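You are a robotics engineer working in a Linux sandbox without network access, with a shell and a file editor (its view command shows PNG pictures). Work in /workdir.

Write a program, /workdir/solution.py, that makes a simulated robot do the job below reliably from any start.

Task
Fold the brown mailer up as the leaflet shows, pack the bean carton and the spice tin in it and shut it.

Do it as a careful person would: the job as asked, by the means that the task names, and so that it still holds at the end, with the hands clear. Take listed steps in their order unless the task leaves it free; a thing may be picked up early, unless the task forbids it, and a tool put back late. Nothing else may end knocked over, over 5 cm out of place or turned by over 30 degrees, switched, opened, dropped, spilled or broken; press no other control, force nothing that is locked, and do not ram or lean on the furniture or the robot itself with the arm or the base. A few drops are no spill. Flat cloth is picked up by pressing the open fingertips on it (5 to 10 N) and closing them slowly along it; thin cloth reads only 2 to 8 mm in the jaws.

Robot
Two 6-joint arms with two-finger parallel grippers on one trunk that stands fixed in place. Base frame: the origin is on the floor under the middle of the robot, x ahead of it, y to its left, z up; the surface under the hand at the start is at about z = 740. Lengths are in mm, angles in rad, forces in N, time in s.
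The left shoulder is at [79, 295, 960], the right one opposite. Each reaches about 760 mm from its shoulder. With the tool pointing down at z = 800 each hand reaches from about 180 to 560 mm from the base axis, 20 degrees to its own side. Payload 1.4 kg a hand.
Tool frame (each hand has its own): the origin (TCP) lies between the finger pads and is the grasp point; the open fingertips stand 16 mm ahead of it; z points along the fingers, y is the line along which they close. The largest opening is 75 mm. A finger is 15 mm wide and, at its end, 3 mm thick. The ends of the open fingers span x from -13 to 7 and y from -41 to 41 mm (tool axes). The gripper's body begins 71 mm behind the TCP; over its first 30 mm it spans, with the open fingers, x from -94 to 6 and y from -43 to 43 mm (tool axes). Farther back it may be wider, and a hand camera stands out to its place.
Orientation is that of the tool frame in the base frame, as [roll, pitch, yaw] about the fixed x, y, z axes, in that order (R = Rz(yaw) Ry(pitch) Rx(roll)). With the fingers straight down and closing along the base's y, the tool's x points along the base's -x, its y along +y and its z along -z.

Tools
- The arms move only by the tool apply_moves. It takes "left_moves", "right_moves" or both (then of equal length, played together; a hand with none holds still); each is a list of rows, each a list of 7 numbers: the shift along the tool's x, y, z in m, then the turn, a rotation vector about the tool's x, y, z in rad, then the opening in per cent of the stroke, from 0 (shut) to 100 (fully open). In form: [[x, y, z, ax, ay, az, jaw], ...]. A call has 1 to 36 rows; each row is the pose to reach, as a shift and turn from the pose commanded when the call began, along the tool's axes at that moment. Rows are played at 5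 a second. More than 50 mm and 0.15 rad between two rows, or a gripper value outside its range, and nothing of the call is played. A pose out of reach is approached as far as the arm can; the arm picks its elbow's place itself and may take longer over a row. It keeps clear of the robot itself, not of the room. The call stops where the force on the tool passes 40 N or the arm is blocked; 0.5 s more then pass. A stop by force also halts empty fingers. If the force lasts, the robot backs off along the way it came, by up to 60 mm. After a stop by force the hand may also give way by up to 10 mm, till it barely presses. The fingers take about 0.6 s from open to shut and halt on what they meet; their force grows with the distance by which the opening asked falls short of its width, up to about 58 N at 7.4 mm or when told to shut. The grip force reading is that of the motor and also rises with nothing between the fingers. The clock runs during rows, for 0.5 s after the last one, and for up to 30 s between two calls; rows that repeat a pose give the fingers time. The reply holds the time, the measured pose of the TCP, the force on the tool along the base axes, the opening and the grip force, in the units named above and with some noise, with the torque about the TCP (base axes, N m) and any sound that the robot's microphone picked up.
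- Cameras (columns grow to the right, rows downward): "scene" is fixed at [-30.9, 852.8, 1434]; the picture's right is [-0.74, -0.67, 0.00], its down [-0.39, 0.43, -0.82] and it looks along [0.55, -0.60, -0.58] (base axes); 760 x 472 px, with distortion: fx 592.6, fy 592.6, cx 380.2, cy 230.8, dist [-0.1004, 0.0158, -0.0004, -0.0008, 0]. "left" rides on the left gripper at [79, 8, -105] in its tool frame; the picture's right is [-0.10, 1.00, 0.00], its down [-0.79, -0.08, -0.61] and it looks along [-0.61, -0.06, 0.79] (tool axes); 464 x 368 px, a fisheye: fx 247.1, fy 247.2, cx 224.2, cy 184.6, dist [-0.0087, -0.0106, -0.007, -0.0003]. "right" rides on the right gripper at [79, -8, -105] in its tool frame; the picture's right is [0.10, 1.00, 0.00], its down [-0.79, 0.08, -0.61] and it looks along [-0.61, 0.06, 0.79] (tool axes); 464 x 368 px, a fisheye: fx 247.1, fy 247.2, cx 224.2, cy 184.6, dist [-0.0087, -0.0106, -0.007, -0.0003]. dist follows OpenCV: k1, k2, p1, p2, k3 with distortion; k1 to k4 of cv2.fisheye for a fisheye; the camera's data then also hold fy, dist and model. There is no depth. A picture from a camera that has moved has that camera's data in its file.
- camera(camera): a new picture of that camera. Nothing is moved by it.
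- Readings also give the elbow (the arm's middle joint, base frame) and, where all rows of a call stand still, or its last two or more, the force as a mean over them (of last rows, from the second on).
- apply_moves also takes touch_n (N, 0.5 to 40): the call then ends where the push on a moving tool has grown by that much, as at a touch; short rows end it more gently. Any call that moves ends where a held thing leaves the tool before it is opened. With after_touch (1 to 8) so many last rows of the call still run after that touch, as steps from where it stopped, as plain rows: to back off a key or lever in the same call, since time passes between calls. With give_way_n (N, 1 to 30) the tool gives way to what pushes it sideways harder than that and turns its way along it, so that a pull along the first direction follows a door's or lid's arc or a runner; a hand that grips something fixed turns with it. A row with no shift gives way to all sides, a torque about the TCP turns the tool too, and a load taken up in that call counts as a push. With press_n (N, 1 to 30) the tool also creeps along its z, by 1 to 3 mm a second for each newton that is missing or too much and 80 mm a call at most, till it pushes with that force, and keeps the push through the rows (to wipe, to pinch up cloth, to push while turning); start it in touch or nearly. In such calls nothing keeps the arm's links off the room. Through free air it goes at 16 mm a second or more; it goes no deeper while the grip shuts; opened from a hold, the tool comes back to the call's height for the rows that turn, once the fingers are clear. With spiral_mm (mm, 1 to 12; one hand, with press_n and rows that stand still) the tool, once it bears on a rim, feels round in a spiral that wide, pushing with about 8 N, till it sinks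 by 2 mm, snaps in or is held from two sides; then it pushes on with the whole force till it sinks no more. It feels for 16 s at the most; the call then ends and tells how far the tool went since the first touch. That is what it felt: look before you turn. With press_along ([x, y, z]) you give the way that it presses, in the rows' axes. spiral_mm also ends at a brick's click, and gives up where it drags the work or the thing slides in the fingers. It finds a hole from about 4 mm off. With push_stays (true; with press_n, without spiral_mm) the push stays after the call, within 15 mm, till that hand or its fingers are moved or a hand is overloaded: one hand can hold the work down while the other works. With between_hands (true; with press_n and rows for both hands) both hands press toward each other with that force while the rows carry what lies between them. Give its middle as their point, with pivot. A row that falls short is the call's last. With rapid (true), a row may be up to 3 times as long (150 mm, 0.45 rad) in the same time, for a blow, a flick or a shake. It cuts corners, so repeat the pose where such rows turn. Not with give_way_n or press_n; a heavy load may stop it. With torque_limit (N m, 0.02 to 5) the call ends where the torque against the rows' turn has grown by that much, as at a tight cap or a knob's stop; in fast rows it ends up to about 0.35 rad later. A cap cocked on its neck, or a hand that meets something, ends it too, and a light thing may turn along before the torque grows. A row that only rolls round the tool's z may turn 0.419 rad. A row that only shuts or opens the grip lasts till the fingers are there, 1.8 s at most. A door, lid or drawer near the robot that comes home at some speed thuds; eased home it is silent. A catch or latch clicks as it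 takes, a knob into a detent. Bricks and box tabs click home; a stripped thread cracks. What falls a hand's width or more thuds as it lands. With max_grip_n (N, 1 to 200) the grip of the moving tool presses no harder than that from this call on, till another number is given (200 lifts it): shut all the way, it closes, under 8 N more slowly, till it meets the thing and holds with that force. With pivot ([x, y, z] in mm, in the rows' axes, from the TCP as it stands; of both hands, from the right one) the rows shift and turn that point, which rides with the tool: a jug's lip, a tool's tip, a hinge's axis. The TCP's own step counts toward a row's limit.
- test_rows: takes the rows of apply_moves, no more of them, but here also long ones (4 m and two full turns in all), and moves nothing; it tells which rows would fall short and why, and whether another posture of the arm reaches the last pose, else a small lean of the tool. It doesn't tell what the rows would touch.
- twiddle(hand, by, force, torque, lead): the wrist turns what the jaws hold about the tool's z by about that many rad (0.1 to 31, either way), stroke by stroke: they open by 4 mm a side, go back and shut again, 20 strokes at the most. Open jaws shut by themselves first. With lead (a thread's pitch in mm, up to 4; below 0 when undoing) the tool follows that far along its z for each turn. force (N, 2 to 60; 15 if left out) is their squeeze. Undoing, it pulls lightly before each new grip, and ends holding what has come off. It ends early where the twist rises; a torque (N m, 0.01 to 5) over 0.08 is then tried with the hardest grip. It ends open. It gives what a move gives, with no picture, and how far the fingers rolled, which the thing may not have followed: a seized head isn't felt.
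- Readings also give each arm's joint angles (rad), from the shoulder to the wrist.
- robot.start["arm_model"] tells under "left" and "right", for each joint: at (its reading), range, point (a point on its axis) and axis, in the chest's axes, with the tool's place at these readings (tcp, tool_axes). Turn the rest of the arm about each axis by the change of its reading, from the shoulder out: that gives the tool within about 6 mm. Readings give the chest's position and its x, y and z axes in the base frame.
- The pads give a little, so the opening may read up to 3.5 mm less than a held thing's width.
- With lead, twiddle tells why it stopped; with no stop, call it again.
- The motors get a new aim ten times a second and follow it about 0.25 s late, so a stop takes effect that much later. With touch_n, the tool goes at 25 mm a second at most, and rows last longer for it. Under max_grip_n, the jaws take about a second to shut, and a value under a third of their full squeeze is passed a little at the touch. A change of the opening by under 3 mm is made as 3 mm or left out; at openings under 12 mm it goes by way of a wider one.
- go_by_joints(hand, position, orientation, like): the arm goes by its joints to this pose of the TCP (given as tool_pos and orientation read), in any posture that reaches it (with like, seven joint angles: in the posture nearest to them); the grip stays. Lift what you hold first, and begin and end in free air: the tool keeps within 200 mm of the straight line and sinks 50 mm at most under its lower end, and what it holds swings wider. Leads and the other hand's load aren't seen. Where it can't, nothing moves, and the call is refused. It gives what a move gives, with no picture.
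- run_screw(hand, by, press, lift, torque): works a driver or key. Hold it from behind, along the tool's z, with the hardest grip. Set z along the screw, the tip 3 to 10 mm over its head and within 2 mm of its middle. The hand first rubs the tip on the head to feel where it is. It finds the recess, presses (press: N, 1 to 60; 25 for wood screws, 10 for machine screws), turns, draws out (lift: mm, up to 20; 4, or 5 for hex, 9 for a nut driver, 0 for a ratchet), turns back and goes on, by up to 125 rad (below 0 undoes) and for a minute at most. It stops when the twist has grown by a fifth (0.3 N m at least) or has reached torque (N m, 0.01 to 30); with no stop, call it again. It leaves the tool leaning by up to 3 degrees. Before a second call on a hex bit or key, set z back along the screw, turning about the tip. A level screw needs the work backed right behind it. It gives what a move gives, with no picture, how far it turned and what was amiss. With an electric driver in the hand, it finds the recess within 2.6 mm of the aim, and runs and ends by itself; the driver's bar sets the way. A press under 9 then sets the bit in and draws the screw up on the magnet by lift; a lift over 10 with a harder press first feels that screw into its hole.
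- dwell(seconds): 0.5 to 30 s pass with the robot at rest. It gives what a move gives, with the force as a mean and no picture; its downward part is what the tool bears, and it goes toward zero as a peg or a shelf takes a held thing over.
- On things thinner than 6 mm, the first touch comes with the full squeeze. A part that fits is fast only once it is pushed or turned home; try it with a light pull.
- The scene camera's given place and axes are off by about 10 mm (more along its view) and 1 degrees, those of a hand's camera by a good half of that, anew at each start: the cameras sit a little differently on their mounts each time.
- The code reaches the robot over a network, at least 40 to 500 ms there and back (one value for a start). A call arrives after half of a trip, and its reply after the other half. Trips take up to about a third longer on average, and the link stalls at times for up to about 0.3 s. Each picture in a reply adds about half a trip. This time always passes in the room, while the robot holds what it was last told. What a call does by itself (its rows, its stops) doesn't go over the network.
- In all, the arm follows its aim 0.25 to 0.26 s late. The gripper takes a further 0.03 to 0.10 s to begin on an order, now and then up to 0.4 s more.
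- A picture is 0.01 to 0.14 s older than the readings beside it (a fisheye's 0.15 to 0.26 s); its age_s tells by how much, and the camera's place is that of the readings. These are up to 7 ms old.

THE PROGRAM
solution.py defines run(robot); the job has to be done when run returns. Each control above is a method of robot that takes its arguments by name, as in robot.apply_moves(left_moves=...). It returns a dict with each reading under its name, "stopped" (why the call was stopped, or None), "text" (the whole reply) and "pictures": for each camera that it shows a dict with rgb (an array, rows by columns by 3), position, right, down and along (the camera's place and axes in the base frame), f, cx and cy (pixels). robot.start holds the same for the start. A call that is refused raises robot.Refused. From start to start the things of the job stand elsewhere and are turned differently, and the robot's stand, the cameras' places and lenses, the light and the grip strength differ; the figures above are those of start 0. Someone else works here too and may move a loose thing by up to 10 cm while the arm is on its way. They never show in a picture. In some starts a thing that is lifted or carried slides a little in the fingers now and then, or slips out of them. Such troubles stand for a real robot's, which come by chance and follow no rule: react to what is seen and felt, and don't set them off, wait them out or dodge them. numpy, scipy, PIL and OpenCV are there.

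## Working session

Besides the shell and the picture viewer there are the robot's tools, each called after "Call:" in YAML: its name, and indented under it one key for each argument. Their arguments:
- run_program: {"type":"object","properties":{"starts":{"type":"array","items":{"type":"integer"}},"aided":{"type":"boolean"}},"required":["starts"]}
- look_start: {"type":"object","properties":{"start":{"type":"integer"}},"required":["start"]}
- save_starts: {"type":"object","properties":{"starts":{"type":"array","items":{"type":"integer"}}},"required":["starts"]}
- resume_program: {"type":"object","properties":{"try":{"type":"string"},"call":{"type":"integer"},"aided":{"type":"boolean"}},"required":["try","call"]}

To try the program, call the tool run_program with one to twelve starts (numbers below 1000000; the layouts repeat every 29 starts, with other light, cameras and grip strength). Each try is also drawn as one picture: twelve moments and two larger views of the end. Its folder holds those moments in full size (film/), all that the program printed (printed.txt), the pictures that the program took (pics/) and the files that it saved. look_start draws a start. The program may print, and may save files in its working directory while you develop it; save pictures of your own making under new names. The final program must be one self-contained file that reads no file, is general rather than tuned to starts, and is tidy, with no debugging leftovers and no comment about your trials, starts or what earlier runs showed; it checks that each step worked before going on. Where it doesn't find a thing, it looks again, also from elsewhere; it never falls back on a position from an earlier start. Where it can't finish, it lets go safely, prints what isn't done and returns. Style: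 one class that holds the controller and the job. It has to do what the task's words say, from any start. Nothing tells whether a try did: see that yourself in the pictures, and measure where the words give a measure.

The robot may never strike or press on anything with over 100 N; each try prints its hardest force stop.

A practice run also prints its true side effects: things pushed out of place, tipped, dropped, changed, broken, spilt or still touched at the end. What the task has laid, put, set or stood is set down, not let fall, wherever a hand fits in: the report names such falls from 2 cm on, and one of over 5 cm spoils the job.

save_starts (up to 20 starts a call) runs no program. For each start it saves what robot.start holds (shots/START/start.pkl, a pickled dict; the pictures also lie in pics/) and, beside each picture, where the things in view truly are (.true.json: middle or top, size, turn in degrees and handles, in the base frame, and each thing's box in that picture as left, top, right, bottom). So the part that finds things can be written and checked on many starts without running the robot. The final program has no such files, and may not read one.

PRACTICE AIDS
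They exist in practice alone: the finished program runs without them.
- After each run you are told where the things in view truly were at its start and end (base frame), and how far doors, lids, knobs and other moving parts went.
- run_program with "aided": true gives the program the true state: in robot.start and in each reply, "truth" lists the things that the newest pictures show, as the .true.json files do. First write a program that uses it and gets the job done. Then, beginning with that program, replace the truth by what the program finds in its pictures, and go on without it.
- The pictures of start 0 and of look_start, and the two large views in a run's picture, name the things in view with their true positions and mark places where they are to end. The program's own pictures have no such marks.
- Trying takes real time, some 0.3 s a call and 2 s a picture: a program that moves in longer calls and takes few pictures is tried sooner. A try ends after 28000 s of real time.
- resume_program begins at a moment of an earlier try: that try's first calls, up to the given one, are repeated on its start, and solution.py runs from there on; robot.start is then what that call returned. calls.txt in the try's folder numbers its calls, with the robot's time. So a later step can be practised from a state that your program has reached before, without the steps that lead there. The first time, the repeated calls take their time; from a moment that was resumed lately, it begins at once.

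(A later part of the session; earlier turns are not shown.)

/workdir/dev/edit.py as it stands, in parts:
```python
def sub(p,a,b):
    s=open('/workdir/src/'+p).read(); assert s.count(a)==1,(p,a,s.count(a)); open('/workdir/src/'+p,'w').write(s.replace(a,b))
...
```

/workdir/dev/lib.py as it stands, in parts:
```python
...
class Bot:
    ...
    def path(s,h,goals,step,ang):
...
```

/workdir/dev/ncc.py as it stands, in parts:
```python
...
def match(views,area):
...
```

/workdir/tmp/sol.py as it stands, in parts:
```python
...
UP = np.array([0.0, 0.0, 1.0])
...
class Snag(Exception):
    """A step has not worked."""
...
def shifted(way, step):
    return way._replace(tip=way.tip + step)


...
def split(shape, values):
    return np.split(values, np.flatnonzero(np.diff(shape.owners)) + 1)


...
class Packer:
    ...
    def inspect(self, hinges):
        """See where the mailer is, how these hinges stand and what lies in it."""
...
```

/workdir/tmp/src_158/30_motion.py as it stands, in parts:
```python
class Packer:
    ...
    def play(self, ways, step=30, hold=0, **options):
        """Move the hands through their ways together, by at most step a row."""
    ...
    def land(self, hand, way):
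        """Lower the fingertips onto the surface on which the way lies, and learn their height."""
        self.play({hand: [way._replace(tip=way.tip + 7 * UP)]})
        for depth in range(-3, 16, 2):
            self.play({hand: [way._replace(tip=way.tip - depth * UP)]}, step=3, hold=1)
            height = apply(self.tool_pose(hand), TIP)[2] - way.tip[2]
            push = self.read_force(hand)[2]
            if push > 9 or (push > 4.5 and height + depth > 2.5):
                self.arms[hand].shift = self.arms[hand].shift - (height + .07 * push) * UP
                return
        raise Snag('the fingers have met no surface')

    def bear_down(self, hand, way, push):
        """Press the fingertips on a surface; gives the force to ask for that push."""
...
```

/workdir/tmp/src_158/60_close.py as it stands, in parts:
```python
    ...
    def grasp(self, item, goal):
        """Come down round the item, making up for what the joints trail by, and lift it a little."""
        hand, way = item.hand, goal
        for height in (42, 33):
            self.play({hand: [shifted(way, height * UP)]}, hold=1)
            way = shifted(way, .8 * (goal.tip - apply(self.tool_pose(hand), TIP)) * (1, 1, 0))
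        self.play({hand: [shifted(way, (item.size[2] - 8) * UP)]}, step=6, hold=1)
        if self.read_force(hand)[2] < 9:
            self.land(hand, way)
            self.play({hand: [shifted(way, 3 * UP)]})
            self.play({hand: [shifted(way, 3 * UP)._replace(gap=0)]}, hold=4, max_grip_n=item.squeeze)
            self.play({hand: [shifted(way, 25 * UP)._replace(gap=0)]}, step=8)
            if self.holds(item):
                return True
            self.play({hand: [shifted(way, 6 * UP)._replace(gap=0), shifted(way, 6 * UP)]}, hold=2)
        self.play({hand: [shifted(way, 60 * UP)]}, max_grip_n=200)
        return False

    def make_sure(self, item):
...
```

```bash
cd /workdir && python3 - <<'EOF'
import glob,re,numpy as np,collections
V=[];D=[]
for f in sorted(glob.glob('runs/*/trace.txt')):
    n=int(f.split('/')[1].split('_')[0])
    if n<120: continue
    last={}
    for l in open(f):
        m=re.match(r'\s+land (\w+) (-?[\d.]+)',l)
        if m:
            v=float(m[2]); V.append((v,f)); 
            if m[1] in last: D.append((v-last[m[1]],f))
            last[m[1]]=v
v=np.array([a for a,_ in V]); d=np.array([a for a,_ in D])
print(len(v),np.percentile(v,[0,.5,1,5,50,95,99,99.5,100])); print(np.percentile(d,[0,.5,1,5,50,95,99,99.5,100]))
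print(sorted(V)[:8]); print(sorted(V)[-8:]); print(sorted(D)[:6]); print(sorted(D)[-6:])
EOF
grep -n "land(" src/*.py; grep -n "CARTON =\|TIN =" -A1 src/10_model.py
```

```text
1403 [-15.9    -9.495  -7.198  -4.3     1.7     6.4     7.6     8.499   9.4  ]
[-8.8    -5.939  -4.2    -2.4     0.      2.2     3.8     5.4695  8.9   ]
[(-15.9, 'runs/132_start17/trace.txt'), (-15.5, 'runs/139_start104/trace.txt'), (-12.6, 'runs/153_start133/trace.txt'), (-12.4, 'runs/139_start104/trace.txt'), (-12.1, 'runs/132_start17/trace.txt'), (-10.8, 'runs/139_start104/trace.txt'), (-9.8, 'runs/132_start17/trace.txt'), (-9.5, 'runs/153_start133/trace.txt')]
[(8.5, 'runs/137_start74/trace.txt'), (8.6, 'runs/132_start8/trace.txt'), (8.7, 'runs/137_start67/trace.txt'), (8.7, 'runs/137_start67/trace.txt'), (8.9, 'runs/137_start74/trace.txt'), (8.9, 'runs/157_start145/trace.txt'), (9.3, 'runs/157_start153/trace.txt'), (9.4, 'runs/137_start67/trace.txt')]
[(-8.8, 'runs/132_start17/trace.txt'), (-8.3, 'runs/139_start104/trace.txt'), (-6.4, 'runs/132_start5/trace.txt'), (-6.3, 'runs/139_start104/trace.txt'), (-6.3, 'runs/153_start133/trace.txt'), (-6.2, 'runs/153_start133/trace.txt')]
[(6.4, 'runs/132_start5/trace.txt'), (7.1, 'runs/133_start37/trace.txt'), (7.3, 'runs/150_start124/trace.txt'), (7.5, 'runs/139_start104/trace.txt'), (8.7, 'runs/132_start8/trace.txt'), (8.9, 'runs/157_start153/trace.txt')]
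src/30_motion.py:266:    def land(self, hand, way):
src/30_motion.py:281:        self.land(hand, way)
src/50_job.py:11:            self.land(hand, first)
src/50_job.py:31:        self.land(self.worker, self.way(axes, before))
src/60_close.py:38:            self.land(hand, ways[0])
src/60_close.py:81:            self.land(hand, way)
105:TIN = Item('spice tin', 'red', (76, 50, 18), 5, 'right', 35, (58, 6, 90), -9, 16)
106:CARTON = Item('bean carton', 'cream', (110, 55, 23), .5, 'left', 22, (-27, 17, 0), 17, 11)
107-ITEMS = (TIN, CARTON)
```

View /workdir/runs/158_start158/film/06_170s.png

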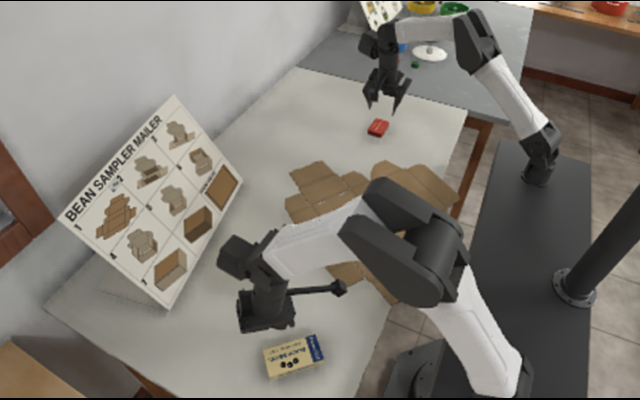

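```bash
cd /workdir && for r in 132_start17 139_start104 153_start133; do echo $r; grep -n "^   land\|^== \|SNAG" runs/$r/trace.txt | awk '{printf "%s | ", $0} END{print ""}' | sed 's/   land//g; s/\[[^]]*\]//g' | cut -c1-1500; done
```

```text
132_start17
31:== 0 lay the blank out  | 37: right -12.1  | 48: left 3.2  | 58: left -2.6  | 61: right -9.8  | 82:== 0 lay the blank out  | 84: left 1.0  | 87: right -7.0  | 103:== 1 lift the lid  | 105: left -1.0  | 109: right -8.3  | 129:== 2 start the long walls  | 131: left 1.7  | 146: left -0.6  | 163:== 3 raise the back wall  | 165: left 0.6  | 195:== 4 raise the front wall  | 197: right -5.9  | 226:== 5 turn the mailer  | 246:== 6 fold the right ears in  | 248: left 1.1  | 271:== 7 fold the left ears in  | 273: right -6.3  | 296:== 8 lift the left wall  | 298: right -6.1  | 302: left 3.0  | 322:== 9 roll the left wall in  | 324: right -5.9  | 370:== 10 lift the right wall  | 372: left 1.6  | 376: right -7.1  | 396:== 11 roll the right wall in  | 398: left 1.0  | 436:== 12 set the box straight  | 455:== 13 pack the spice tin  | 460: right -15.9  | 481:== 14 pack the bean carton  | 486: left 3.7  | 507:== 15 stand the lid up  | 527:== 16 fold the flaps of the lid  | 590:== 17 set the wings square  | 612:== 18 shut the lid  | 
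139_start104
31:== 0 lay the blank out  | 37: right -12.4  | 50: left 3.0  | 59: left -1.2  | 62: right -10.8  | 84:== 0 lay the blank out  | 86: left 2.5  | 89: right -7.0  | 106:== 1 lift the lid  | 108: left 0.1  | 112: right -9.0  | 133:== 2 start the long walls  | 135: left 2.0  | 150: left -4.3  | 168:== 3 raise the back wall  | 170: left 1.2  | 201:== 4 raise the front wall  | 203: right -6.2  | 233:== 5 turn the mailer  | 254:== 6 fold the right ears in  | 256: left 1.9  | 280:== 7 fold the left ears in  | 282: right -6.2  | 307:== 8 lift the left wall  | 309: right -6.9  | 327: left 3.9  | 348:== 9 roll the left wall in  | 350: right -6.0  | 430:== 10 lift the right wall  | 432: left 1.8  | 436: right -7.2  | 457:== 11 roll the right wall in  | 459: left 2.2  | 477:SNAG stopped in row 3 (left hand): the force on the tool passed its limit at 40 N (the readings fold_side_wall:1862 press_tabs:1506 press_ridge:1488 | 498:== 11 roll the right wall in  | 500: left 2.2  | 557:== 12 set the box straight  | 577:== 13 pack the spice tin  | 584: right -15.5  | 591:SNAG the spice tin has slipped from the fingers pack:1875 stow:1614 make_sure:1587 | 608:== 13 pack the spice tin  | 619: right -8.0  | 647:== 14 pack the bean carton  | 654: left 3.7  | 682:== 15 stand the lid up  | 703:== 16 fold the flaps of the lid  | 767:== 17 set the wings square  | 789:== 18 shut the lid  | 
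153_start133
31:== 0 lay the blank out  | 37: right -9.5  | 50: left 1.9  | 59: left -2.8  | 62: right -8.8  | 84:== 0 lay the blank out  | 86: left 0.5  | 89: right -5.6  | 106:== 0 lay the blank out  | 108: left 0.8  | 111: right -5.3  | 128:== 1 lift the lid  | 130: left -1.1  | 134: right -7.2  | 155:== 1 lift the lid  | 157: left -0.3  | 161: right -6.4  | 182:== 2 start the long walls  | 184: left 1.0  | 199: left -5.2  | 217:== 3 raise the back wall  | 219: left 0.2  | 249:== 4 raise the front wall  | 251: right -4.9  | 280:== 5 turn the mailer  | 301:== 6 fold the right ears in  | 303: left 1.0  | 327:== 7 fold the left ears in  | 329: right -4.5  | 353:== 8 lift the left wall  | 355: right -4.9  | 373: left 2.9  | 394:== 9 roll the left wall in  | 396: right -4.3  | 463:== 10 lift the right wall  | 465: left 0.7  | 470: right -6.3  | 491:== 11 roll the right wall in  | 493: left 1.1  | 552:== 13 pack the spice tin  | 559: right -12.6  | 587:== 14 pack the bean carton  | 594: left 2.4  | 622:== 15 stand the lid up  | 643:== 16 fold the flaps of the lid  | 707:== 17 set the wings square  | 729:== 18 shut the lid  | 
```

```bash
cd /workdir && python3 - <<'EOF'
import sys; sys.path.insert(0,'dev')
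from edit import *
import inspect
print(inspect.getsource(sub))
EOF
```

```text
def sub(p,a,b):
    s=open('/workdir/src/'+p).read(); assert s.count(a)==1,(p,a,s.count(a)); open('/workdir/src/'+p,'w').write(s.replace(a,b))
```

```bash
cd /workdir && python3 - <<'EOF'
import sys; sys.path.insert(0,'dev')
from edit import *
sub('30_motion.py',"""                return
        raise Snag('the fingers have met no surface')
""","""                return
        self.arms[hand].shift = np.zeros(3)
        raise Snag('the fingers have met no surface')
""")
sub('60_close.py',"""        \"\"\"Come down round the item, making up for what the joints trail by, and lift it a little.\"\"\"
        hand, way = item.hand, goal
""","""        \"\"\"Come down round the item, making up for what the joints trail by, and lift it a little.

        If the item is not held then, a fingertip may have landed on it, so that height is not kept.
        \"\"\"
        hand, way, shift = item.hand, goal, self.arms[item.hand].shift
""")
sub('60_close.py',"""        self.play({hand: [shifted(way, 60 * UP)]}, max_grip_n=200)
        return False
""","""        self.arms[hand].shift = shift
        self.play({hand: [shifted(way, 60 * UP)]}, max_grip_n=200)
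        return False
""")
EOF
./build.sh
```

```text
unused top []
unused def __init__
undefined set()
attrs set, never read set()
long [] lines 2080
```

Call:
run_program:
  starts: [158,168,169,170,171,172,173,174,175,176,177,178]

```text
start 158: the program ran to its end; ended at 1866 s after 961 calls; force stops 0; side effects: none; picture: runs/161_start158/film.png
truly, at the start (base frame, mm): brown mailer middle [454.0, -59.0, 741.0], turned 146.0 degrees; bean carton middle [461.0, 280.0, 751.0], turned 44.0 degrees; brown mailer inside top [451.0, -63.0, 743.0], turned 146.0 degrees; spice tin middle [470.0, -418.0, 749.0], turned -92.0 degrees; brown mailer right inner wall middle [278.0, 58.0, 741.0], turned to 0.0 degrees (shut 90.0, open 0.0); brown mailer right wall top middle [308.0, 38.0, 741.0], turned to 0.0 degrees (shut 90.0, open 0.0); brown mailer right outer wall middle [339.0, 17.0, 741.0], turned to -0.0 degrees (shut 90.0, open 0.0); brown mailer right front ear middle [400.0, 90.0, 741.0], turned to -0.0 degrees (shut 90.0, open 0.0); brown mailer right back ear middle [295.0, -67.0, 741.0], turned to 0.0 degrees (shut 90.0, open 0.0); brown mailer right lid wing middle [250.0, -152.0, 741.0], turned to 0.0 degrees (shut 90.0, open 0.0); brown mailer tuck flap middle [298.0, -292.0, 741.0], turned to -0.0 degrees (shut 90.0, open 0.0); brown mailer front wall middle [507.0, 20.0, 741.0], turned to 0.0 degrees (shut 90.0, open 0.0); brown mailer back wall middle [400.0, -139.0, 741.0], turned to -0.0 degrees (shut 90.0, open 0.0); brown mailer left lid wing middle [446.0, -283.0, 741.0], turned to 0.0 degrees (shut 90.0, open 0.0); brown mailer lid middle [348.0, -217.0, 741.0], turned to -0.0 degrees (shut 90.0, open 0.0);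 brown mailer left front ear middle [612.0, -52.0, 741.0], turned to -0.0 degrees (shut 90.0, open 0.0)
truly, at the end (base frame, mm): brown mailer left wall top middle [422.0, 97.0, 810.0], turned to 88.2 degrees (shut 90.0, open 0.0); brown mailer right wall top middle [444.0, -102.0, 810.0], turned to 89.6 degrees (shut 90.0, open 0.0); brown mailer left outer wall middle [422.0, 100.0, 776.0], turned to 89.6 degrees (shut 90.0, open 0.0); brown mailer left inner wall middle [422.0, 93.0, 776.0], turned to 91.2 degrees (shut 90.0, open 0.0); brown mailer left lid wing middle [424.0, 89.0, 782.0], turned to 89.1 degrees (shut 90.0, open 0.0); brown mailer right outer wall middle [444.0, -106.0, 776.0], turned to 89.6 degrees (shut 90.0, open 0.0); brown mailer right lid wing middle [443.0, -95.0, 782.0], turned to 89.1 degrees (shut 90.0, open 0.0); brown mailer right inner wall middle [443.0, -99.0, 776.0], turned to 89.8 degrees (shut 90.0, open 0.0); brown mailer front wall middle [371.0, -10.0, 775.0], turned to 89.2 degrees (shut 90.0, open 0.0); brown mailer lid middle [433.0, -3.0, 807.0], turned to 91.1 degrees (shut 90.0, open 0.0)
truly, parts that move: brown mailer right inner wall turns from 90 (shut) to 0 (open) degrees: 0 at the start, -1.2 to 107 on the way, 89.8 at the end; brown mailer right wall top turns from 90 (shut) to 0 (open) degrees: 0 at the start, -0.1 to 99.8 on the way, 89.6 at the end; brown mailer right outer wall turns from 90 (shut) to 0 (open) degrees: -0 at the start, -0 to 90.4 on the way, 89.6 at the end; brown mailer right front ear turns from 90 (shut) to 0 (open) degrees: -0 at the start, -59 to 149.1 on the way, 89.5 at the end; brown mailer right back ear turns from 90 (shut) to 0 (open) degrees: 0 at the start, -28 to 166.1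 on the way, 89.6 at the end; brown mailer right lid wing turns from 90 (shut) to 0 (open) degrees: 0 at the start, 0 to 162.7 on the way, 89.1 at the end; brown mailer tuck flap turns from 90 (shut) to 0 (open) degrees: -0 at the start, -1.4 to 123.8 on the way, 88.5 at the end; brown mailer front wall turns from 90 (shut) to 0 (open) degrees: 0 at the start, 0 to 155.6 on the way, 89.2 at the end

start 168: the program ran to its end; ended at 1872 s after 934 calls; force stops 0; side effects: none; picture: runs/161_start168/film.png
truly, at the start (base frame, mm): brown mailer middle [366.0, -16.0, 741.0], turned -141.0 degrees; bean carton middle [372.0, 425.0, 751.0], turned 151.0 degrees; brown mailer inside top [369.0, -19.0, 743.0], turned -141.0 degrees; spice tin middle [383.0, -421.0, 749.0], turned -23.0 degrees; brown mailer right back ear middle [327.0, -170.0, 741.0], turned to 0.0 degrees (shut 90.0, open 0.0); brown mailer right lid wing middle [396.0, -237.0, 741.0], turned to 0.0 degrees (shut 90.0, open 0.0); brown mailer right outer wall middle [260.0, -103.0, 741.0], turned to 0.0 degrees (shut 90.0, open 0.0); brown mailer back wall middle [427.0, -90.0, 741.0], turned to -0.0 degrees (shut 90.0, open 0.0); brown mailer right wall top middle [231.0, -127.0, 741.0], turned to 0.0 degrees (shut 90.0, open 0.0); brown mailer lid middle [486.0, -162.0, 741.0], turned to -0.0 degrees (shut 90.0, open 0.0); brown mailer right inner wall middle [203.0, -150.0, 741.0], turned to 0.0 degrees (shut 90.0, open 0.0); brown mailer tuck flap middle [544.0, -232.0, 741.0], turned to -0.0 degrees (shut 90.0, open 0.0); brown mailer right front ear middle [208.0, -24.0, 741.0], turned to -0.0 degrees (shut 90.0, open 0.0); brown mailer front wall middle [306.0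, 58.0, 741.0], turned to 0.0 degrees (shut 90.0, open 0.0); brown mailer left lid wing middle [578.0, -88.0, 741.0], turned to 0.0 degrees (shut 90.0, open 0.0); brown mailer left back ear middle [525.0, -8.0, 741.0], turned to 0.0 degrees (shut 90.0, open 0.0)
truly, at the end (base frame, mm): brown mailer right wall top middle [433.0, -107.0, 809.0], turned to 90.9 degrees (shut 90.0, open 0.0); brown mailer left wall top middle [415.0, 93.0, 810.0], turned to 89.0 degrees (shut 90.0, open 0.0); brown mailer right outer wall middle [433.0, -110.0, 776.0], turned to 89.6 degrees (shut 90.0, open 0.0); brown mailer right lid wing middle [433.0, -99.0, 782.0], turned to 89.1 degrees (shut 90.0, open 0.0); brown mailer right inner wall middle [432.0, -103.0, 776.0], turned to 88.5 degrees (shut 90.0, open 0.0); brown mailer left outer wall middle [414.0, 96.0, 776.0], turned to 89.6 degrees (shut 90.0, open 0.0); brown mailer left inner wall middle [415.0, 89.0, 776.0], turned to 90.4 degrees (shut 90.0, open 0.0); brown mailer left lid wing middle [416.0, 85.0, 782.0], turned to 89.1 degrees (shut 90.0, open 0.0); brown mailer front wall middle [362.0, -13.0, 775.0], turned to 89.2 degrees (shut 90.0, open 0.0); brown mailer tuck flap middle [365.0, -12.0, 774.0], turned to 88.5 degrees (shut 90.0, open 0.0); brown mailer lid middle [424.0, -7.0, 807.0], turned to 91.1 degrees (shut 90.0, open 0.0); brown mailer back wall middle [484.0, -2.0, 776.0], turned to 91.1 degrees (shut 90.0, open 0.0)
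truly, parts that move: brown mailer right back ear turns from 90 (shut) to 0 (open) degrees: 0 at the start, -28.5 to 164.8 on the way, 89.6 at the end; brown mailer right lid wing turns from 90 (shut) to 0 (open) degrees: 0 at the start, 0 to 163.8 on the way, 89.1 at the end; brown mailer right outer wall turns from 90 (shut) to 0 (open) degrees: 0 at the start, 0 to 90.4 on the way, 89.6 at the end; brown mailer back wall turns from 90 (shut) to 0 (open) degrees: -0 at the start, -0 to 149.1 on the way, 91.1 at the end; brown mailer right wall top turns from 90 (shut) to 0 (open) degrees: 0 at the start, -0.2 to 99.8 on the way, 90.9 at the end; brown mailer lid turns from 90 (shut) to 0 (open) degrees: -0 at the start, -29.1 to 91.1 on the way, 91.1 at the end; brown mailer right inner wall turns from 90 (shut) to 0 (open) degrees: 0 at the start, -1 to 106.9 on the way, 88.5 at the end; brown mailer tuck flap turns from 90 (shut) to 0 (open) degrees: -0 at the start, -1.4 to 127.4 on the way, 88.5 at the end

start 169: the program ran to its end; ended at 1794 s after 1025 calls; force stops 0; side effects: none; picture: runs/161_start169/film.png
truly, at the start (base frame, mm): brown mailer middle [532.0, 112.0, 741.0], turned 139.0 degrees; bean carton middle [433.0, 423.0, 751.0], turned -39.0 degrees; brown mailer inside top [529.0, 109.0, 743.0], turned 139.0 degrees; spice tin middle [399.0, -410.0, 749.0], turned -153.0 degrees; brown mailer right inner wall middle [371.0, 249.0, 741.0], turned to 0.0 degrees (shut 90.0, open 0.0); brown mailer right wall top middle [399.0, 225.0, 741.0], turned to 0.0 degrees (shut 90.0, open 0.0); brown mailer right front ear middle [496.0, 266.0, 741.0], turned to -0.0 degrees (shut 90.0, open 0.0); brown mailer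 right outer wall middle [427.0, 201.0, 741.0], turned to 0.0 degrees (shut 90.0, open 0.0); brown mailer tuck flap middle [350.0, -101.0, 741.0], turned to -0.0 degrees (shut 90.0, open 0.0)
truly, at the end (base frame, mm): brown mailer right wall top middle [429.0, -116.0, 809.0], turned to 91.1 degrees (shut 90.0, open 0.0); brown mailer left wall top middle [412.0, 84.0, 810.0], turned to 87.4 degrees (shut 90.0, open 0.0); brown mailer right outer wall middle [429.0, -119.0, 776.0], turned to 89.6 degrees (shut 90.0, open 0.0); brown mailer right lid wing middle [429.0, -108.0, 782.0], turned to 89.1 degrees (shut 90.0, open 0.0); brown mailer right inner wall middle [429.0, -112.0, 776.0], turned to 88.3 degrees (shut 90.0, open 0.0); brown mailer left outer wall middle [412.0, 87.0, 776.0], turned to 89.6 degrees (shut 90.0, open 0.0); brown mailer left inner wall middle [412.0, 80.0, 776.0], turned to 92.0 degrees (shut 90.0, open 0.0); brown mailer left lid wing middle [414.0, 76.0, 782.0], turned to 89.2 degrees (shut 90.0, open 0.0); brown mailer front wall middle [359.0, -21.0, 775.0], turned to 89.2 degrees (shut 90.0, open 0.0); brown mailer lid middle [421.0, -16.0, 807.0], turned to 91.1 degrees (shut 90.0, open 0.0)
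truly, parts that move: brown mailer right inner wall turns from 90 (shut) to 0 (open) degrees: 0 at the start, -1.3 to 107.9 on the way, 88.3 at the end; brown mailer right wall top turns from 90 (shut) to 0 (open) degrees: 0 at the start, 0 to 99.8 on the way, 91.1 at the end; brown mailer right front ear turns from 90 (shut) to 0 (open) degrees: -0 at the start, -54.5 to 151.2 on the way, 89.5 at the end; brown mailer right outer wall turns from 90 (shut) to 0 (open) degrees: 0 at the start, 0 to 90.4 on the way, 89.6 at the end; brown mailer tuck flap turns from 90 (shut) to 0 (open) degrees: -0 at the start, -1.4 to 127.2 on the way, 88.5 at the end; brown mailer left lid wing turns from 90 (shut) to 0 (open) degrees: 0 at the start, 0 to 172 on the way, 89.2 at the end; brown mailer lid turns from 90 (shut) to 0 (open) degrees: -0 at the start, -27.9 to 91.1 on the way, 91.1 at the end; brown mailer right lid wing turns from 90 (shut) to 0 (open) degrees: 0 at the start, -1.6 to 162.2 on the way, 89.1 at the end

start 170: the program ran to its end; ended at 1646 s after 923 calls; force stops 0; side effects: none; picture: runs/161_start170/film.png
truly, at the start (base frame, mm): brown mailer middle [356.0, 80.0, 741.0], turned -140.0 degrees; bean carton middle [345.0, 402.0, 751.0], turned 31.0 degrees; brown mailer inside top [358.0, 77.0, 743.0], turned -140.0 degrees; spice tin middle [414.0, -348.0, 749.0], turned -31.0 degrees; brown mailer right back ear middle [318.0, -74.0, 741.0], turned to 0.0 degrees (shut 90.0, open 0.0); brown mailer right lid wing middle [387.0, -141.0, 741.0], turned to 0.0 degrees (shut 90.0, open 0.0); brown mailer right outer wall middle [250.0, -8.0, 741.0], turned to 0.0 degrees (shut 90.0, open 0.0); brown mailer right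 wall top middle [221.0, -32.0, 741.0], turned to 0.0 degrees (shut 90.0, open 0.0); brown mailer right inner wall middle [193.0, -55.0, 741.0], turned to 0.0 degrees (shut 90.0, open 0.0); brown mailer back wall middle [417.0, 7.0, 741.0], turned to -0.0 degrees (shut 90.0, open 0.0); brown mailer lid middle [477.0, -65.0, 741.0], turned to -0.0 degrees (shut 90.0, open 0.0); brown mailer front wall middle [295.0, 154.0, 741.0], turned to 0.0 degrees (shut 90.0, open 0.0); brown mailer right front ear middle [198.0, 71.0, 741.0], turned to -0.0 degrees (shut 90.0, open 0.0); brown mailer tuck flap middle [535.0, -135.0, 741.0], turned to -0.0 degrees (shut 90.0, open 0.0); brown mailer left front ear middle [393.0, 234.0, 741.0], turned to -0.0 degrees (shut 90.0, open 0.0); brown mailer left outer wall middle [461.0, 168.0, 741.0], turned to 0.0 degrees (shut 90.0, open 0.0)
truly, at the end (base frame, mm): brown mailer right wall top middle [440.0, -107.0, 810.0], turned to 89.9 degrees (shut 90.0, open 0.0); brown mailer left wall top middle [422.0, 93.0, 810.0], turned to 88.2 degrees (shut 90.0, open 0.0); brown mailer right outer wall middle [441.0, -110.0, 776.0], turned to 89.6 degrees (shut 90.0, open 0.0); brown mailer right lid wing middle [440.0, -99.0, 782.0], turned to 89.1 degrees (shut 90.0, open 0.0); brown mailer right inner wall middle [440.0, -103.0, 776.0], turned to 89.5 degrees (shut 90.0, open 0.0); brown mailer left outer wall middle [422.0, 96.0, 776.0], turned to 89.6 degrees (shut 90.0, open 0.0); brown mailer left inner wall middle [422.0, 89.0, 776.0], turned to 91.2 degrees (shut 90.0, open 0.0); brown mailer left lid wing middle [423.0, 85.0, 782.0], turned to 89.1 degrees (shut 90.0, open 0.0); brown mailer front wall middle [369.0, -13.0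, 775.0], turned to 89.2 degrees (shut 90.0, open 0.0); brown mailer tuck flap middle [372.0, -12.0, 774.0], turned to 88.5 degrees (shut 90.0, open 0.0); brown mailer lid middle [431.0, -7.0, 807.0], turned to 91.1 degrees (shut 90.0, open 0.0); leaflet middle [698.0, 374.0, 873.0], turned -86.0 degrees; brown mailer back wall middle [492.0, -1.0, 776.0], turned to 91.1 degrees (shut 90.0, open 0.0)
truly, parts that move: brown mailer right back ear turns from 90 (shut) to 0 (open) degrees: 0 at the start, -22.6 to 163.6 on the way, 89.6 at the end; brown mailer right lid wing turns from 90 (shut) to 0 (open) degrees: 0 at the start, 0 to 163.9 on the way, 89.1 at the end; brown mailer right outer wall turns from 90 (shut) to 0 (open) degrees: 0 at the start, 0 to 90.4 on the way, 89.6 at the end; brown mailer right wall top turns from 90 (shut) to 0 (open) degrees: 0 at the start, 0 to 99.8 on the way, 89.9 at the end; brown mailer right inner wall turns from 90 (shut) to 0 (open) degrees: 0 at the start, -1.5 to 99.2 on the way, 89.5 at the end; brown mailer back wall turns from 90 (shut) to 0 (open) degrees: -0 at the start, -0 to 146.8 on the way, 91.1 at the end; brown mailer lid turns from 90 (shut) to 0 (open) degrees: -0 at the start, -29.9 to 91.1 on the way, 91.1 at the end; brown mailer front wall turns from 90 (shut) to 0 (open) degrees: 0 at the start, 0 to 153.9 on the way, 89.2 at the end

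start 171: the program ran to its end; ended at 1665 s after 981 calls; force stops 0; side effects: none; picture: runs/161_start171/film.png
truly, at the start (base frame, mm): brown mailer middle [472.0, -80.0, 741.0], turned 155.0 degrees; bean carton middle [317.0, 304.0, 751.0], turned 119.0 degrees; brown mailer inside top [470.0, -84.0, 743.0], turned 155.0 degrees; spice tin middle [491.0, -475.0, 749.0], turned 124.0 degrees; brown mailer right inner wall middle [279.0, 8.0, 741.0], turned to 0.0 degrees (shut 90.0, open 0.0); brown mailer right wall top middle [313.0, -8.0, 741.0], turned to 0.0 degrees (shut 90.0, open 0.0); brown mailer right outer wall middle [347.0, -23.0, 741.0], turned to 0.0 degrees (shut 90.0, open 0.0); brown mailer right front ear middle [395.0, 59.0, 741.0], turned to -0.0 degrees (shut 90.0, open 0.0); brown mailer right back ear middle [317.0, -113.0, 741.0], turned to 0.0 degrees (shut 90.0, open 0.0); brown mailer right lid wing middle [286.0, -204.0, 741.0], turned to 0.0 degrees (shut 90.0, open 0.0); brown mailer lid middle [393.0, -252.0, 741.0], turned to -0.0 degrees (shut 90.0, open 0.0); brown mailer back wall middle [432.0, -167.0, 741.0], turned to -0.0 degrees (shut 90.0, open 0.0); brown mailer tuck flap middle [356.0, -335.0, 741.0], turned to -0.0 degrees (shut 90.0, open 0.0); brown mailer front wall middle [511.0, 7.0, 741.0], turned to 0.0 degrees (shut 90.0, open 0.0); brown mailer left lid wing middle [500.0, -302.0, 741.0], turned to 0.0 degrees (shut 90.0, open 0.0); brown mailer left back ear middle [549.0, -219.0, 741.0], turned to 0.0 degrees (shut 90.0, open 0.0)
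truly, at the end (base frame, mm): brown mailer left wall top middle [419.0, 100.0, 810.0], turned to 87.6 degrees (shut 90.0, open 0.0); brown mailer right wall top middle [438.0, -99.0, 810.0], turned to 90.3 degrees (shut 90.0, open 0.0); brown mailer left outer wall middle [418.0, 104.0, 776.0], turned to 89.6 degrees (shut 90.0, open 0.0); brown mailer left inner wall middle [419.0, 97.0, 776.0], turned to 91.8 degrees (shut 90.0, open 0.0); brown mailer left lid wing middle [420.0, 93.0, 782.0], turned to 89.2 degrees (shut 90.0, open 0.0); brown mailer right outer wall middle [438.0, -103.0, 776.0], turned to 89.6 degrees (shut 90.0, open 0.0); brown mailer right lid wing middle [438.0, -91.0, 782.0], turned to 89.1 degrees (shut 90.0, open 0.0); brown mailer right inner wall middle [437.0, -95.0, 776.0], turned to 89.1 degrees (shut 90.0, open 0.0); brown mailer front wall middle [366.0, -5.0, 775.0], turned to 89.2 degrees (shut 90.0, open 0.0); brown mailer lid middle [428.0, 1.0, 807.0], turned to 91.1 degrees (shut 90.0, open 0.0)
truly, parts that move: brown mailer right inner wall turns from 90 (shut) to 0 (open) degrees: 0 at the start, -1.2 to 104.6 on the way, 89.1 at the end; brown mailer right wall top turns from 90 (shut) to 0 (open) degrees: 0 at the start, 0 to 99.2 on the way, 90.3 at the end; brown mailer right outer wall turns from 90 (shut) to 0 (open) degrees: 0 at the start, 0 to 90.4 on the way, 89.6 at the end; brown mailer right front ear turns from 90 (shut) to 0 (open) degrees: -0 at the start, -56.2 to 148.9 on the way, 89.5 at the end; brown mailer right back ear turns from 90 (shut) to 0 (open) degrees: 0 at the start, -28.6 to 164.4 on the way, 89.6 at the end; brown mailer right lid wing turns from 90 (shut) to 0 (open) degrees: 0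 at the start, 0 to 163 on the way, 89.1 at the end; brown mailer lid turns from 90 (shut) to 0 (open) degrees: -0 at the start, -29.3 to 91.1 on the way, 91.1 at the end; brown mailer back wall turns from 90 (shut) to 0 (open) degrees: -0 at the start, -0 to 149.2 on the way, 91.1 at the end

start 172: the program ran to its end; ended at 1855 s after 969 calls; force stops 0; side effects: none; picture: runs/161_start172/film.png
truly, at the start (base frame, mm): brown mailer middle [463.0, -164.0, 741.0], turned -89.0 degrees; bean carton middle [398.0, 180.0, 751.0], turned -100.0 degrees; brown mailer inside top [467.0, -164.0, 743.0], turned -89.0 degrees; spice tin middle [522.0, -487.0, 749.0], turned -94.0 degrees; brown mailer left front ear middle [367.0, -37.0, 741.0], turned to -0.0 degrees (shut 90.0, open 0.0); brown mailer front wall middle [367.0, -165.0, 741.0], turned to 0.0 degrees (shut 90.0, open 0.0); brown mailer left outer wall middle [461.0, -26.0, 741.0], turned to 0.0 degrees (shut 90.0, open 0.0); brown mailer left wall top middle [461.0, 11.0, 741.0], turned to 0.0 degrees (shut 90.0, open 0.0); brown mailer left inner wall middle [460.0, 48.0, 741.0], turned to 0.0 degrees (shut 90.0, open 0.0); brown mailer left back ear middle [555.0, -35.0, 741.0], turned to 0.0 degrees (shut 90.0, open 0.0); brown mailer right front ear middle [370.0, -292.0, 741.0], turned to -0.0 degrees (shut 90.0, open 0.0); brown mailer right inner wall middle [465.0, -375.0, 741.0], turned to 0.0 degrees (shut 90.0, open 0.0); brown mailer back wall middle [558.0, -163.0, 741.0], turned to -0.0 degrees (shut 90.0, open 0.0); brown mailer right wall top middle [465.0, -339.0, 741.0], turned to 0.0 degrees (shut 90.0, open 0.0); brown mailer right outer wall middle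 [464.0, -301.0, 741.0], turned to 0.0 degrees (shut 90.0, open 0.0); brown mailer left lid wing middle [651.0, -44.0, 741.0], turned to 0.0 degrees (shut 90.0, open 0.0)
truly, at the end (base frame, mm): brown mailer right wall top middle [437.0, -106.0, 810.0], turned to 89.7 degrees (shut 90.0, open 0.0); brown mailer left wall top middle [420.0, 94.0, 810.0], turned to 87.9 degrees (shut 90.0, open 0.0); brown mailer right outer wall middle [437.0, -109.0, 776.0], turned to 89.6 degrees (shut 90.0, open 0.0); brown mailer left outer wall middle [419.0, 97.0, 776.0], turned to 89.6 degrees (shut 90.0, open 0.0); brown mailer right lid wing middle [437.0, -98.0, 782.0], turned to 89.1 degrees (shut 90.0, open 0.0); brown mailer right inner wall middle [436.0, -102.0, 776.0], turned to 89.7 degrees (shut 90.0, open 0.0); brown mailer left inner wall middle [420.0, 90.0, 776.0], turned to 91.5 degrees (shut 90.0, open 0.0); brown mailer left lid wing middle [421.0, 86.0, 782.0], turned to 89.1 degrees (shut 90.0, open 0.0); brown mailer front wall middle [366.0, -11.0, 775.0], turned to 89.2 degrees (shut 90.0, open 0.0); brown mailer lid middle [428.0, -6.0, 807.0], turned to 91.1 degrees (shut 90.0, open 0.0); brown mailer back wall middle [489.0, -1.0, 776.0], turned to 91.1 degrees (shut 90.0, open 0.0)
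truly, parts that move: brown mailer left front ear turns from 90 (shut) to 0 (open) degrees: -0 at the start, -61.7 to 149.2 on the way, 89.5 at the end; brown mailer front wall turns from 90 (shut) to 0 (open) degrees: 0 at the start, 0 to 156.4 on the way, 89.2 at the end; brown mailer left outer wall turns from 90 (shut) to 0 (open) degrees: 0 at the start, 0 to 90.4 on the way, 89.6 at the end; brown mailer left wall top turns from 90 (shut) to 0 (open) degrees: 0 at the start, -0.2 to 89.5 on the way, 87.9 at the end; brown mailer left inner wall turns from 90 (shut) to 0 (open) degrees: 0 at the start, -1.2 to 110.2 on the way, 91.5 at the end; brown mailer left back ear turns from 90 (shut) to 0 (open) degrees: 0 at the start, -27.4 to 165.1 on the way, 89.6 at the end; brown mailer right front ear turns from 90 (shut) to 0 (open) degrees: -0 at the start, -61.7 to 154.6 on the way, 89.5 at the end; brown mailer right inner wall turns from 90 (shut) to 0 (open) degrees: 0 at the start, -1.1 to 109.3 on the way, 89.7 at the end

start 173: the program ran to its end; ended at 2050 s after 1048 calls; force stops 0; side effects: none; picture: runs/161_start173/film.png
truly, at the start (base frame, mm): brown mailer middle [435.0, -87.0, 741.0], turned -105.0 degrees; bean carton middle [489.0, 320.0, 751.0], turned -53.0 degrees; brown mailer inside top [439.0, -88.0, 743.0], turned -105.0 degrees; spice tin middle [554.0, -488.0, 749.0], turned 128.0 degrees; brown mailer right front ear middle [310.0, -184.0, 741.0], turned to -0.0 degrees (shut 90.0, open 0.0); brown mailer right outer wall middle [398.0, -219.0, 741.0], turned to 0.0 degrees (shut 90.0, open 0.0); brown mailer front wall middle [343.0, -61.0, 741.0], turned to 0.0 degrees (shut 90.0, open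 0.0); brown mailer right wall top middle [388.0, -255.0, 741.0], turned to 0.0 degrees (shut 90.0, open 0.0); brown mailer right inner wall middle [378.0, -291.0, 741.0], turned to 0.0 degrees (shut 90.0, open 0.0); brown mailer right back ear middle [491.0, -235.0, 741.0], turned to 0.0 degrees (shut 90.0, open 0.0); brown mailer back wall middle [527.0, -112.0, 741.0], turned to -0.0 degrees (shut 90.0, open 0.0); brown mailer left front ear middle [378.0, 61.0, 741.0], turned to -0.0 degrees (shut 90.0, open 0.0); brown mailer left outer wall middle [471.0, 46.0, 741.0], turned to 0.0 degrees (shut 90.0, open 0.0); brown mailer right lid wing middle [587.0, -250.0, 741.0], turned to 0.0 degrees (shut 90.0, open 0.0); brown mailer left wall top middle [481.0, 82.0, 741.0], turned to 0.0 degrees (shut 90.0, open 0.0); brown mailer left inner wall middle [491.0, 117.0, 741.0], turned to 0.0 degrees (shut 90.0, open 0.0)
truly, at the end (base frame, mm): brown mailer right wall top middle [441.0, -108.0, 809.0], turned to 90.6 degrees (shut 90.0, open 0.0); brown mailer left wall top middle [425.0, 92.0, 810.0], turned to 88.3 degrees (shut 90.0, open 0.0); brown mailer right outer wall middle [441.0, -111.0, 776.0], turned to 89.6 degrees (shut 90.0, open 0.0); brown mailer right lid wing middle [441.0, -100.0, 782.0], turned to 89.1 degrees (shut 90.0, open 0.0); brown mailer right inner wall middle [440.0, -104.0, 776.0], turned to 88.8 degrees (shut 90.0, open 0.0); brown mailer left outer wall middle [425.0, 95.0, 776.0], turned to 89.6 degrees (shut 90.0, open 0.0); brown mailer left inner wall middle [425.0, 88.0, 776.0], turned to 91.1 degrees (shut 90.0, open 0.0); brown mailer left lid wing middle [426.0, 84.0, 782.0], turned to 89.1 degrees (shut 90.0, open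 0.0); brown mailer front wall middle [371.0, -13.0, 775.0], turned to 89.2 degrees (shut 90.0, open 0.0); brown mailer lid middle [433.0, -8.0, 807.0], turned to 91.1 degrees (shut 90.0, open 0.0)
truly, parts that move: brown mailer right front ear turns from 90 (shut) to 0 (open) degrees: -0 at the start, -61.5 to 149.6 on the way, 89.5 at the end; brown mailer right outer wall turns from 90 (shut) to 0 (open) degrees: 0 at the start, 0 to 90.4 on the way, 89.6 at the end; brown mailer front wall turns from 90 (shut) to 0 (open) degrees: 0 at the start, 0 to 156.2 on the way, 89.2 at the end; brown mailer right wall top turns from 90 (shut) to 0 (open) degrees: 0 at the start, 0 to 99.7 on the way, 90.6 at the end; brown mailer right inner wall turns from 90 (shut) to 0 (open) degrees: 0 at the start, -1.6 to 99.3 on the way, 88.8 at the end; brown mailer right back ear turns from 90 (shut) to 0 (open) degrees: 0 at the start, -27.2 to 167.3 on the way, 89.6 at the end; brown mailer back wall turns from 90 (shut) to 0 (open) degrees: -0 at the start, -0 to 148.3 on the way, 91.1 at the end; brown mailer left front ear turns from 90 (shut) to 0 (open) degrees: -0 at the start, -61.5 to 148 on the way, 89.5 at the end
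Trouble: the bean carton has slipped from the fingers

start 174: the program ran to its end; ended at 2133 s after 1088 calls; force stops 0; side effects: none; picture: runs/161_start174/film.png
truly, at the start (base frame, mm): brown mailer middle [392.0, 30.0, 741.0], turned -156.0 degrees; bean carton middle [407.0, 427.0, 751.0], turned 111.0 degrees; brown mailer inside top [394.0, 26.0, 743.0], turned -156.0 degrees; spice tin middle [314.0, -304.0, 749.0], turned -46.0 degrees; brown mailer front wall middle [354.0, 117.0, 741.0], turned to 0.0 degrees (shut 90.0, open 0.0); brown mailer right wall top middle [232.0, -41.0, 741.0], turned to 0.0 degrees (shut 90.0, open 0.0); brown mailer right outer wall middle [267.0, -26.0, 741.0], turned to 0.0 degrees (shut 90.0, open 0.0); brown mailer right inner wall middle [199.0, -56.0, 741.0], turned to 0.0 degrees (shut 90.0, open 0.0); brown mailer right back ear middle [314.0, -108.0, 741.0], turned to 0.0 degrees (shut 90.0, open 0.0); brown mailer right front ear middle [238.0, 64.0, 741.0], turned to -0.0 degrees (shut 90.0, open 0.0); brown mailer left front ear middle [471.0, 167.0, 741.0], turned to -0.0 degrees (shut 90.0, open 0.0); brown mailer right lid wing middle [362.0, -192.0, 741.0], turned to 0.0 degrees (shut 90.0, open 0.0); brown mailer back wall middle [431.0, -58.0, 741.0], turned to -0.0 degrees (shut 90.0, open 0.0); brown mailer left outer wall middle [518.0, 85.0, 741.0], turned to 0.0 degrees (shut 90.0, open 0.0); brown mailer lid middle [469.0, -144.0, 741.0], turned to -0.0 degrees (shut 90.0, open 0.0); brown mailer left wall top middle [552.0, 100.0, 741.0], turned to 0.0 degrees (shut 90.0, open 0.0)
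truly, at the end (base frame, mm): brown mailer middle [427.0, -2.0, 741.0], turned -90.0 degrees; bean carton middle [403.0, 486.0, 751.0], turned 111.0 degrees; brown mailer inside top [431.0, -2.0, 743.0], turned -90.0 degrees; spice tin middle [383.0, -260.0, 765.0], turned -65.0 degrees; brown mailer left lid wing middle [491.0, 116.0, 870.0], turned to -0.0 degrees (shut 90.0, open 0.0); brown mailer right lid wing middle [493.0, -119.0, 870.0], turned to -0.0 degrees (shut 90.0, open 0.0); brown mailer right wall top middle [428.0, -102.0, 810.0], turned to 89.8 degrees (shut 90.0, open 0.0); brown mailer left wall top middle [426.0, 98.0, 810.0], turned to 89.1 degrees (shut 90.0, open 0.0); brown mailer right outer wall middle [428.0, -105.0, 776.0], turned to 89.6 degrees (shut 90.0, open 0.0); brown mailer left outer wall middle [426.0, 102.0, 776.0], turned to 89.6 degrees (shut 90.0, open 0.0); brown mailer right inner wall middle [427.0, -98.0, 776.0], turned to 89.6 degrees (shut 90.0, open 0.0); brown mailer left inner wall middle [426.0, 95.0, 776.0], turned to 90.3 degrees (shut 90.0, open 0.0); brown mailer tuck flap middle [496.0, -1.0, 960.0], turned to 0.3 degrees (shut 90.0, open 0.0); brown mailer front wall middle [365.0, -2.0, 775.0], turned to 89.4 degrees (shut 90.0, open 0.0); leaflet middle [658.0, 454.0, 873.0], turned -90.0 degrees; brown mailer lid middle [492.0, -1.0, 869.0], turned to -2.0 degrees (shut 90.0, open 0.0)
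truly, parts that move: brown mailer front wall turns from 90 (shut) to 0 (open) degrees: 0 at the start, 0 to 156 on the way, 89.4 at the end; brown mailer right wall top turns from 90 (shut) to 0 (open) degrees: 0 at the start, -0.2 to 99.8 on the way, 89.8 at the end; brown mailer right outer wall turns from 90 (shut) to 0 (open) degrees: 0 at the start, 0 to 90.4 on the way, 89.6 at the end; brown mailer right inner wall turns from 90 (shut) to 0 (open) degrees: 0 at the start, -1.1 to 104.8 on the way, 89.6 at the end; brown mailer right back ear turns from 90 (shut) to 0 (open) degrees: 0 at the start, -28.6 to 167 on the way, 89.5 at the end; brown mailer right front ear turns from 90 (shut) to 0 (open) degrees: -0 at the start, -61 to 149.9 on the way, 89.5 at the end; brown mailer left front ear turns from 90 (shut) to 0 (open) degrees: -0 at the start, -61 to 151.7 on the way, 89.5 at the end; brown mailer right lid wing turns from 90 (shut) to 0 (open) degrees: 0 at the start, 0 to 0 on the way, -0 at the end
Trouble: the spice tin has slipped from the fingers
Trouble: the spice tin is not to be seen
Trouble: the spice tin is not to be seen
Trouble: the spice tin is not to be seen
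Trouble: the spice tin is not to be seen
Not done: pack the spice tin, pack the bean carton, stand the lid up, fold the flaps of the lid, shut the lid.

start 175: the program ran to its end; ended at 1593 s after 936 calls; force stops 0; side effects: none; picture: runs/161_start175/film.png
truly, at the start (base frame, mm): brown mailer middle [500.0, -110.0, 741.0], turned 6.0 degrees; bean carton middle [385.0, 253.0, 751.0], turned -91.0 degrees; brown mailer inside top [500.0, -106.0, 743.0], turned 6.0 degrees; spice tin middle [363.0, -505.0, 749.0], turned -159.0 degrees; brown mailer left back ear middle [363.0, -30.0, 741.0], turned to 0.0 degrees (shut 90.0, open 0.0); brown mailer left lid wing middle [363.0, 66.0, 741.0], turned to 0.0 degrees (shut 90.0, open 0.0); brown mailer left inner wall middle [290.0, -133.0, 741.0], turned to 0.0 degrees (shut 90.0, open 0.0); brown mailer left wall top middle [326.0, -129.0, 741.0], turned to 0.0 degrees (shut 90.0, open 0.0); brown mailer left outer wall middle [363.0, -125.0, 741.0], turned to 0.0 degrees (shut 90.0, open 0.0); brown mailer lid middle [480.0, 78.0, 741.0], turned to -0.0 degrees (shut 90.0, open 0.0); brown mailer left front ear middle [383.0, -217.0, 741.0], turned to -0.0 degrees (shut 90.0, open 0.0); brown mailer back wall middle [490.0, -15.0, 741.0], turned to -0.0 degrees (shut 90.0, open 0.0); brown mailer tuck flap middle [471.0, 168.0, 741.0], turned to -0.0 degrees (shut 90.0, open 0.0); brown mailer front wall middle [510.0, -205.0, 741.0], turned to 0.0 degrees (shut 90.0, open 0.0); brown mailer right lid wing middle [597.0, 91.0, 741.0], turned to 0.0 degrees (shut 90.0, open 0.0); brown mailer right back ear middle [617.0, -3.0, 741.0], turned to 0.0 degrees (shut 90.0, open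 0.0)
truly, at the end (base frame, mm): brown mailer right wall top middle [431.0, -107.0, 809.0], turned to 93.0 degrees (shut 90.0, open 0.0); brown mailer left wall top middle [418.0, 93.0, 810.0], turned to 88.4 degrees (shut 90.0, open 0.0); brown mailer right outer wall middle [431.0, -111.0, 776.0], turned to 89.6 degrees (shut 90.0, open 0.0); brown mailer right lid wing middle [431.0, -100.0, 782.0], turned to 89.1 degrees (shut 90.0, open 0.0); brown mailer right inner wall middle [431.0, -104.0, 776.0], turned to 86.4 degrees (shut 90.0, open 0.0); brown mailer left outer wall middle [418.0, 96.0, 776.0], turned to 89.6 degrees (shut 90.0, open 0.0); brown mailer left inner wall middle [418.0, 89.0, 776.0], turned to 91.0 degrees (shut 90.0, open 0.0); brown mailer left lid wing middle [419.0, 85.0, 782.0], turned to 89.2 degrees (shut 90.0, open 0.0); brown mailer front wall middle [363.0, -12.0, 775.0], turned to 89.2 degrees (shut 90.0, open 0.0); brown mailer lid middle [425.0, -7.0, 807.0], turned to 91.1 degrees (shut 90.0, open 0.0); leaflet middle [704.0, 260.0, 873.0], turned -75.0 degrees
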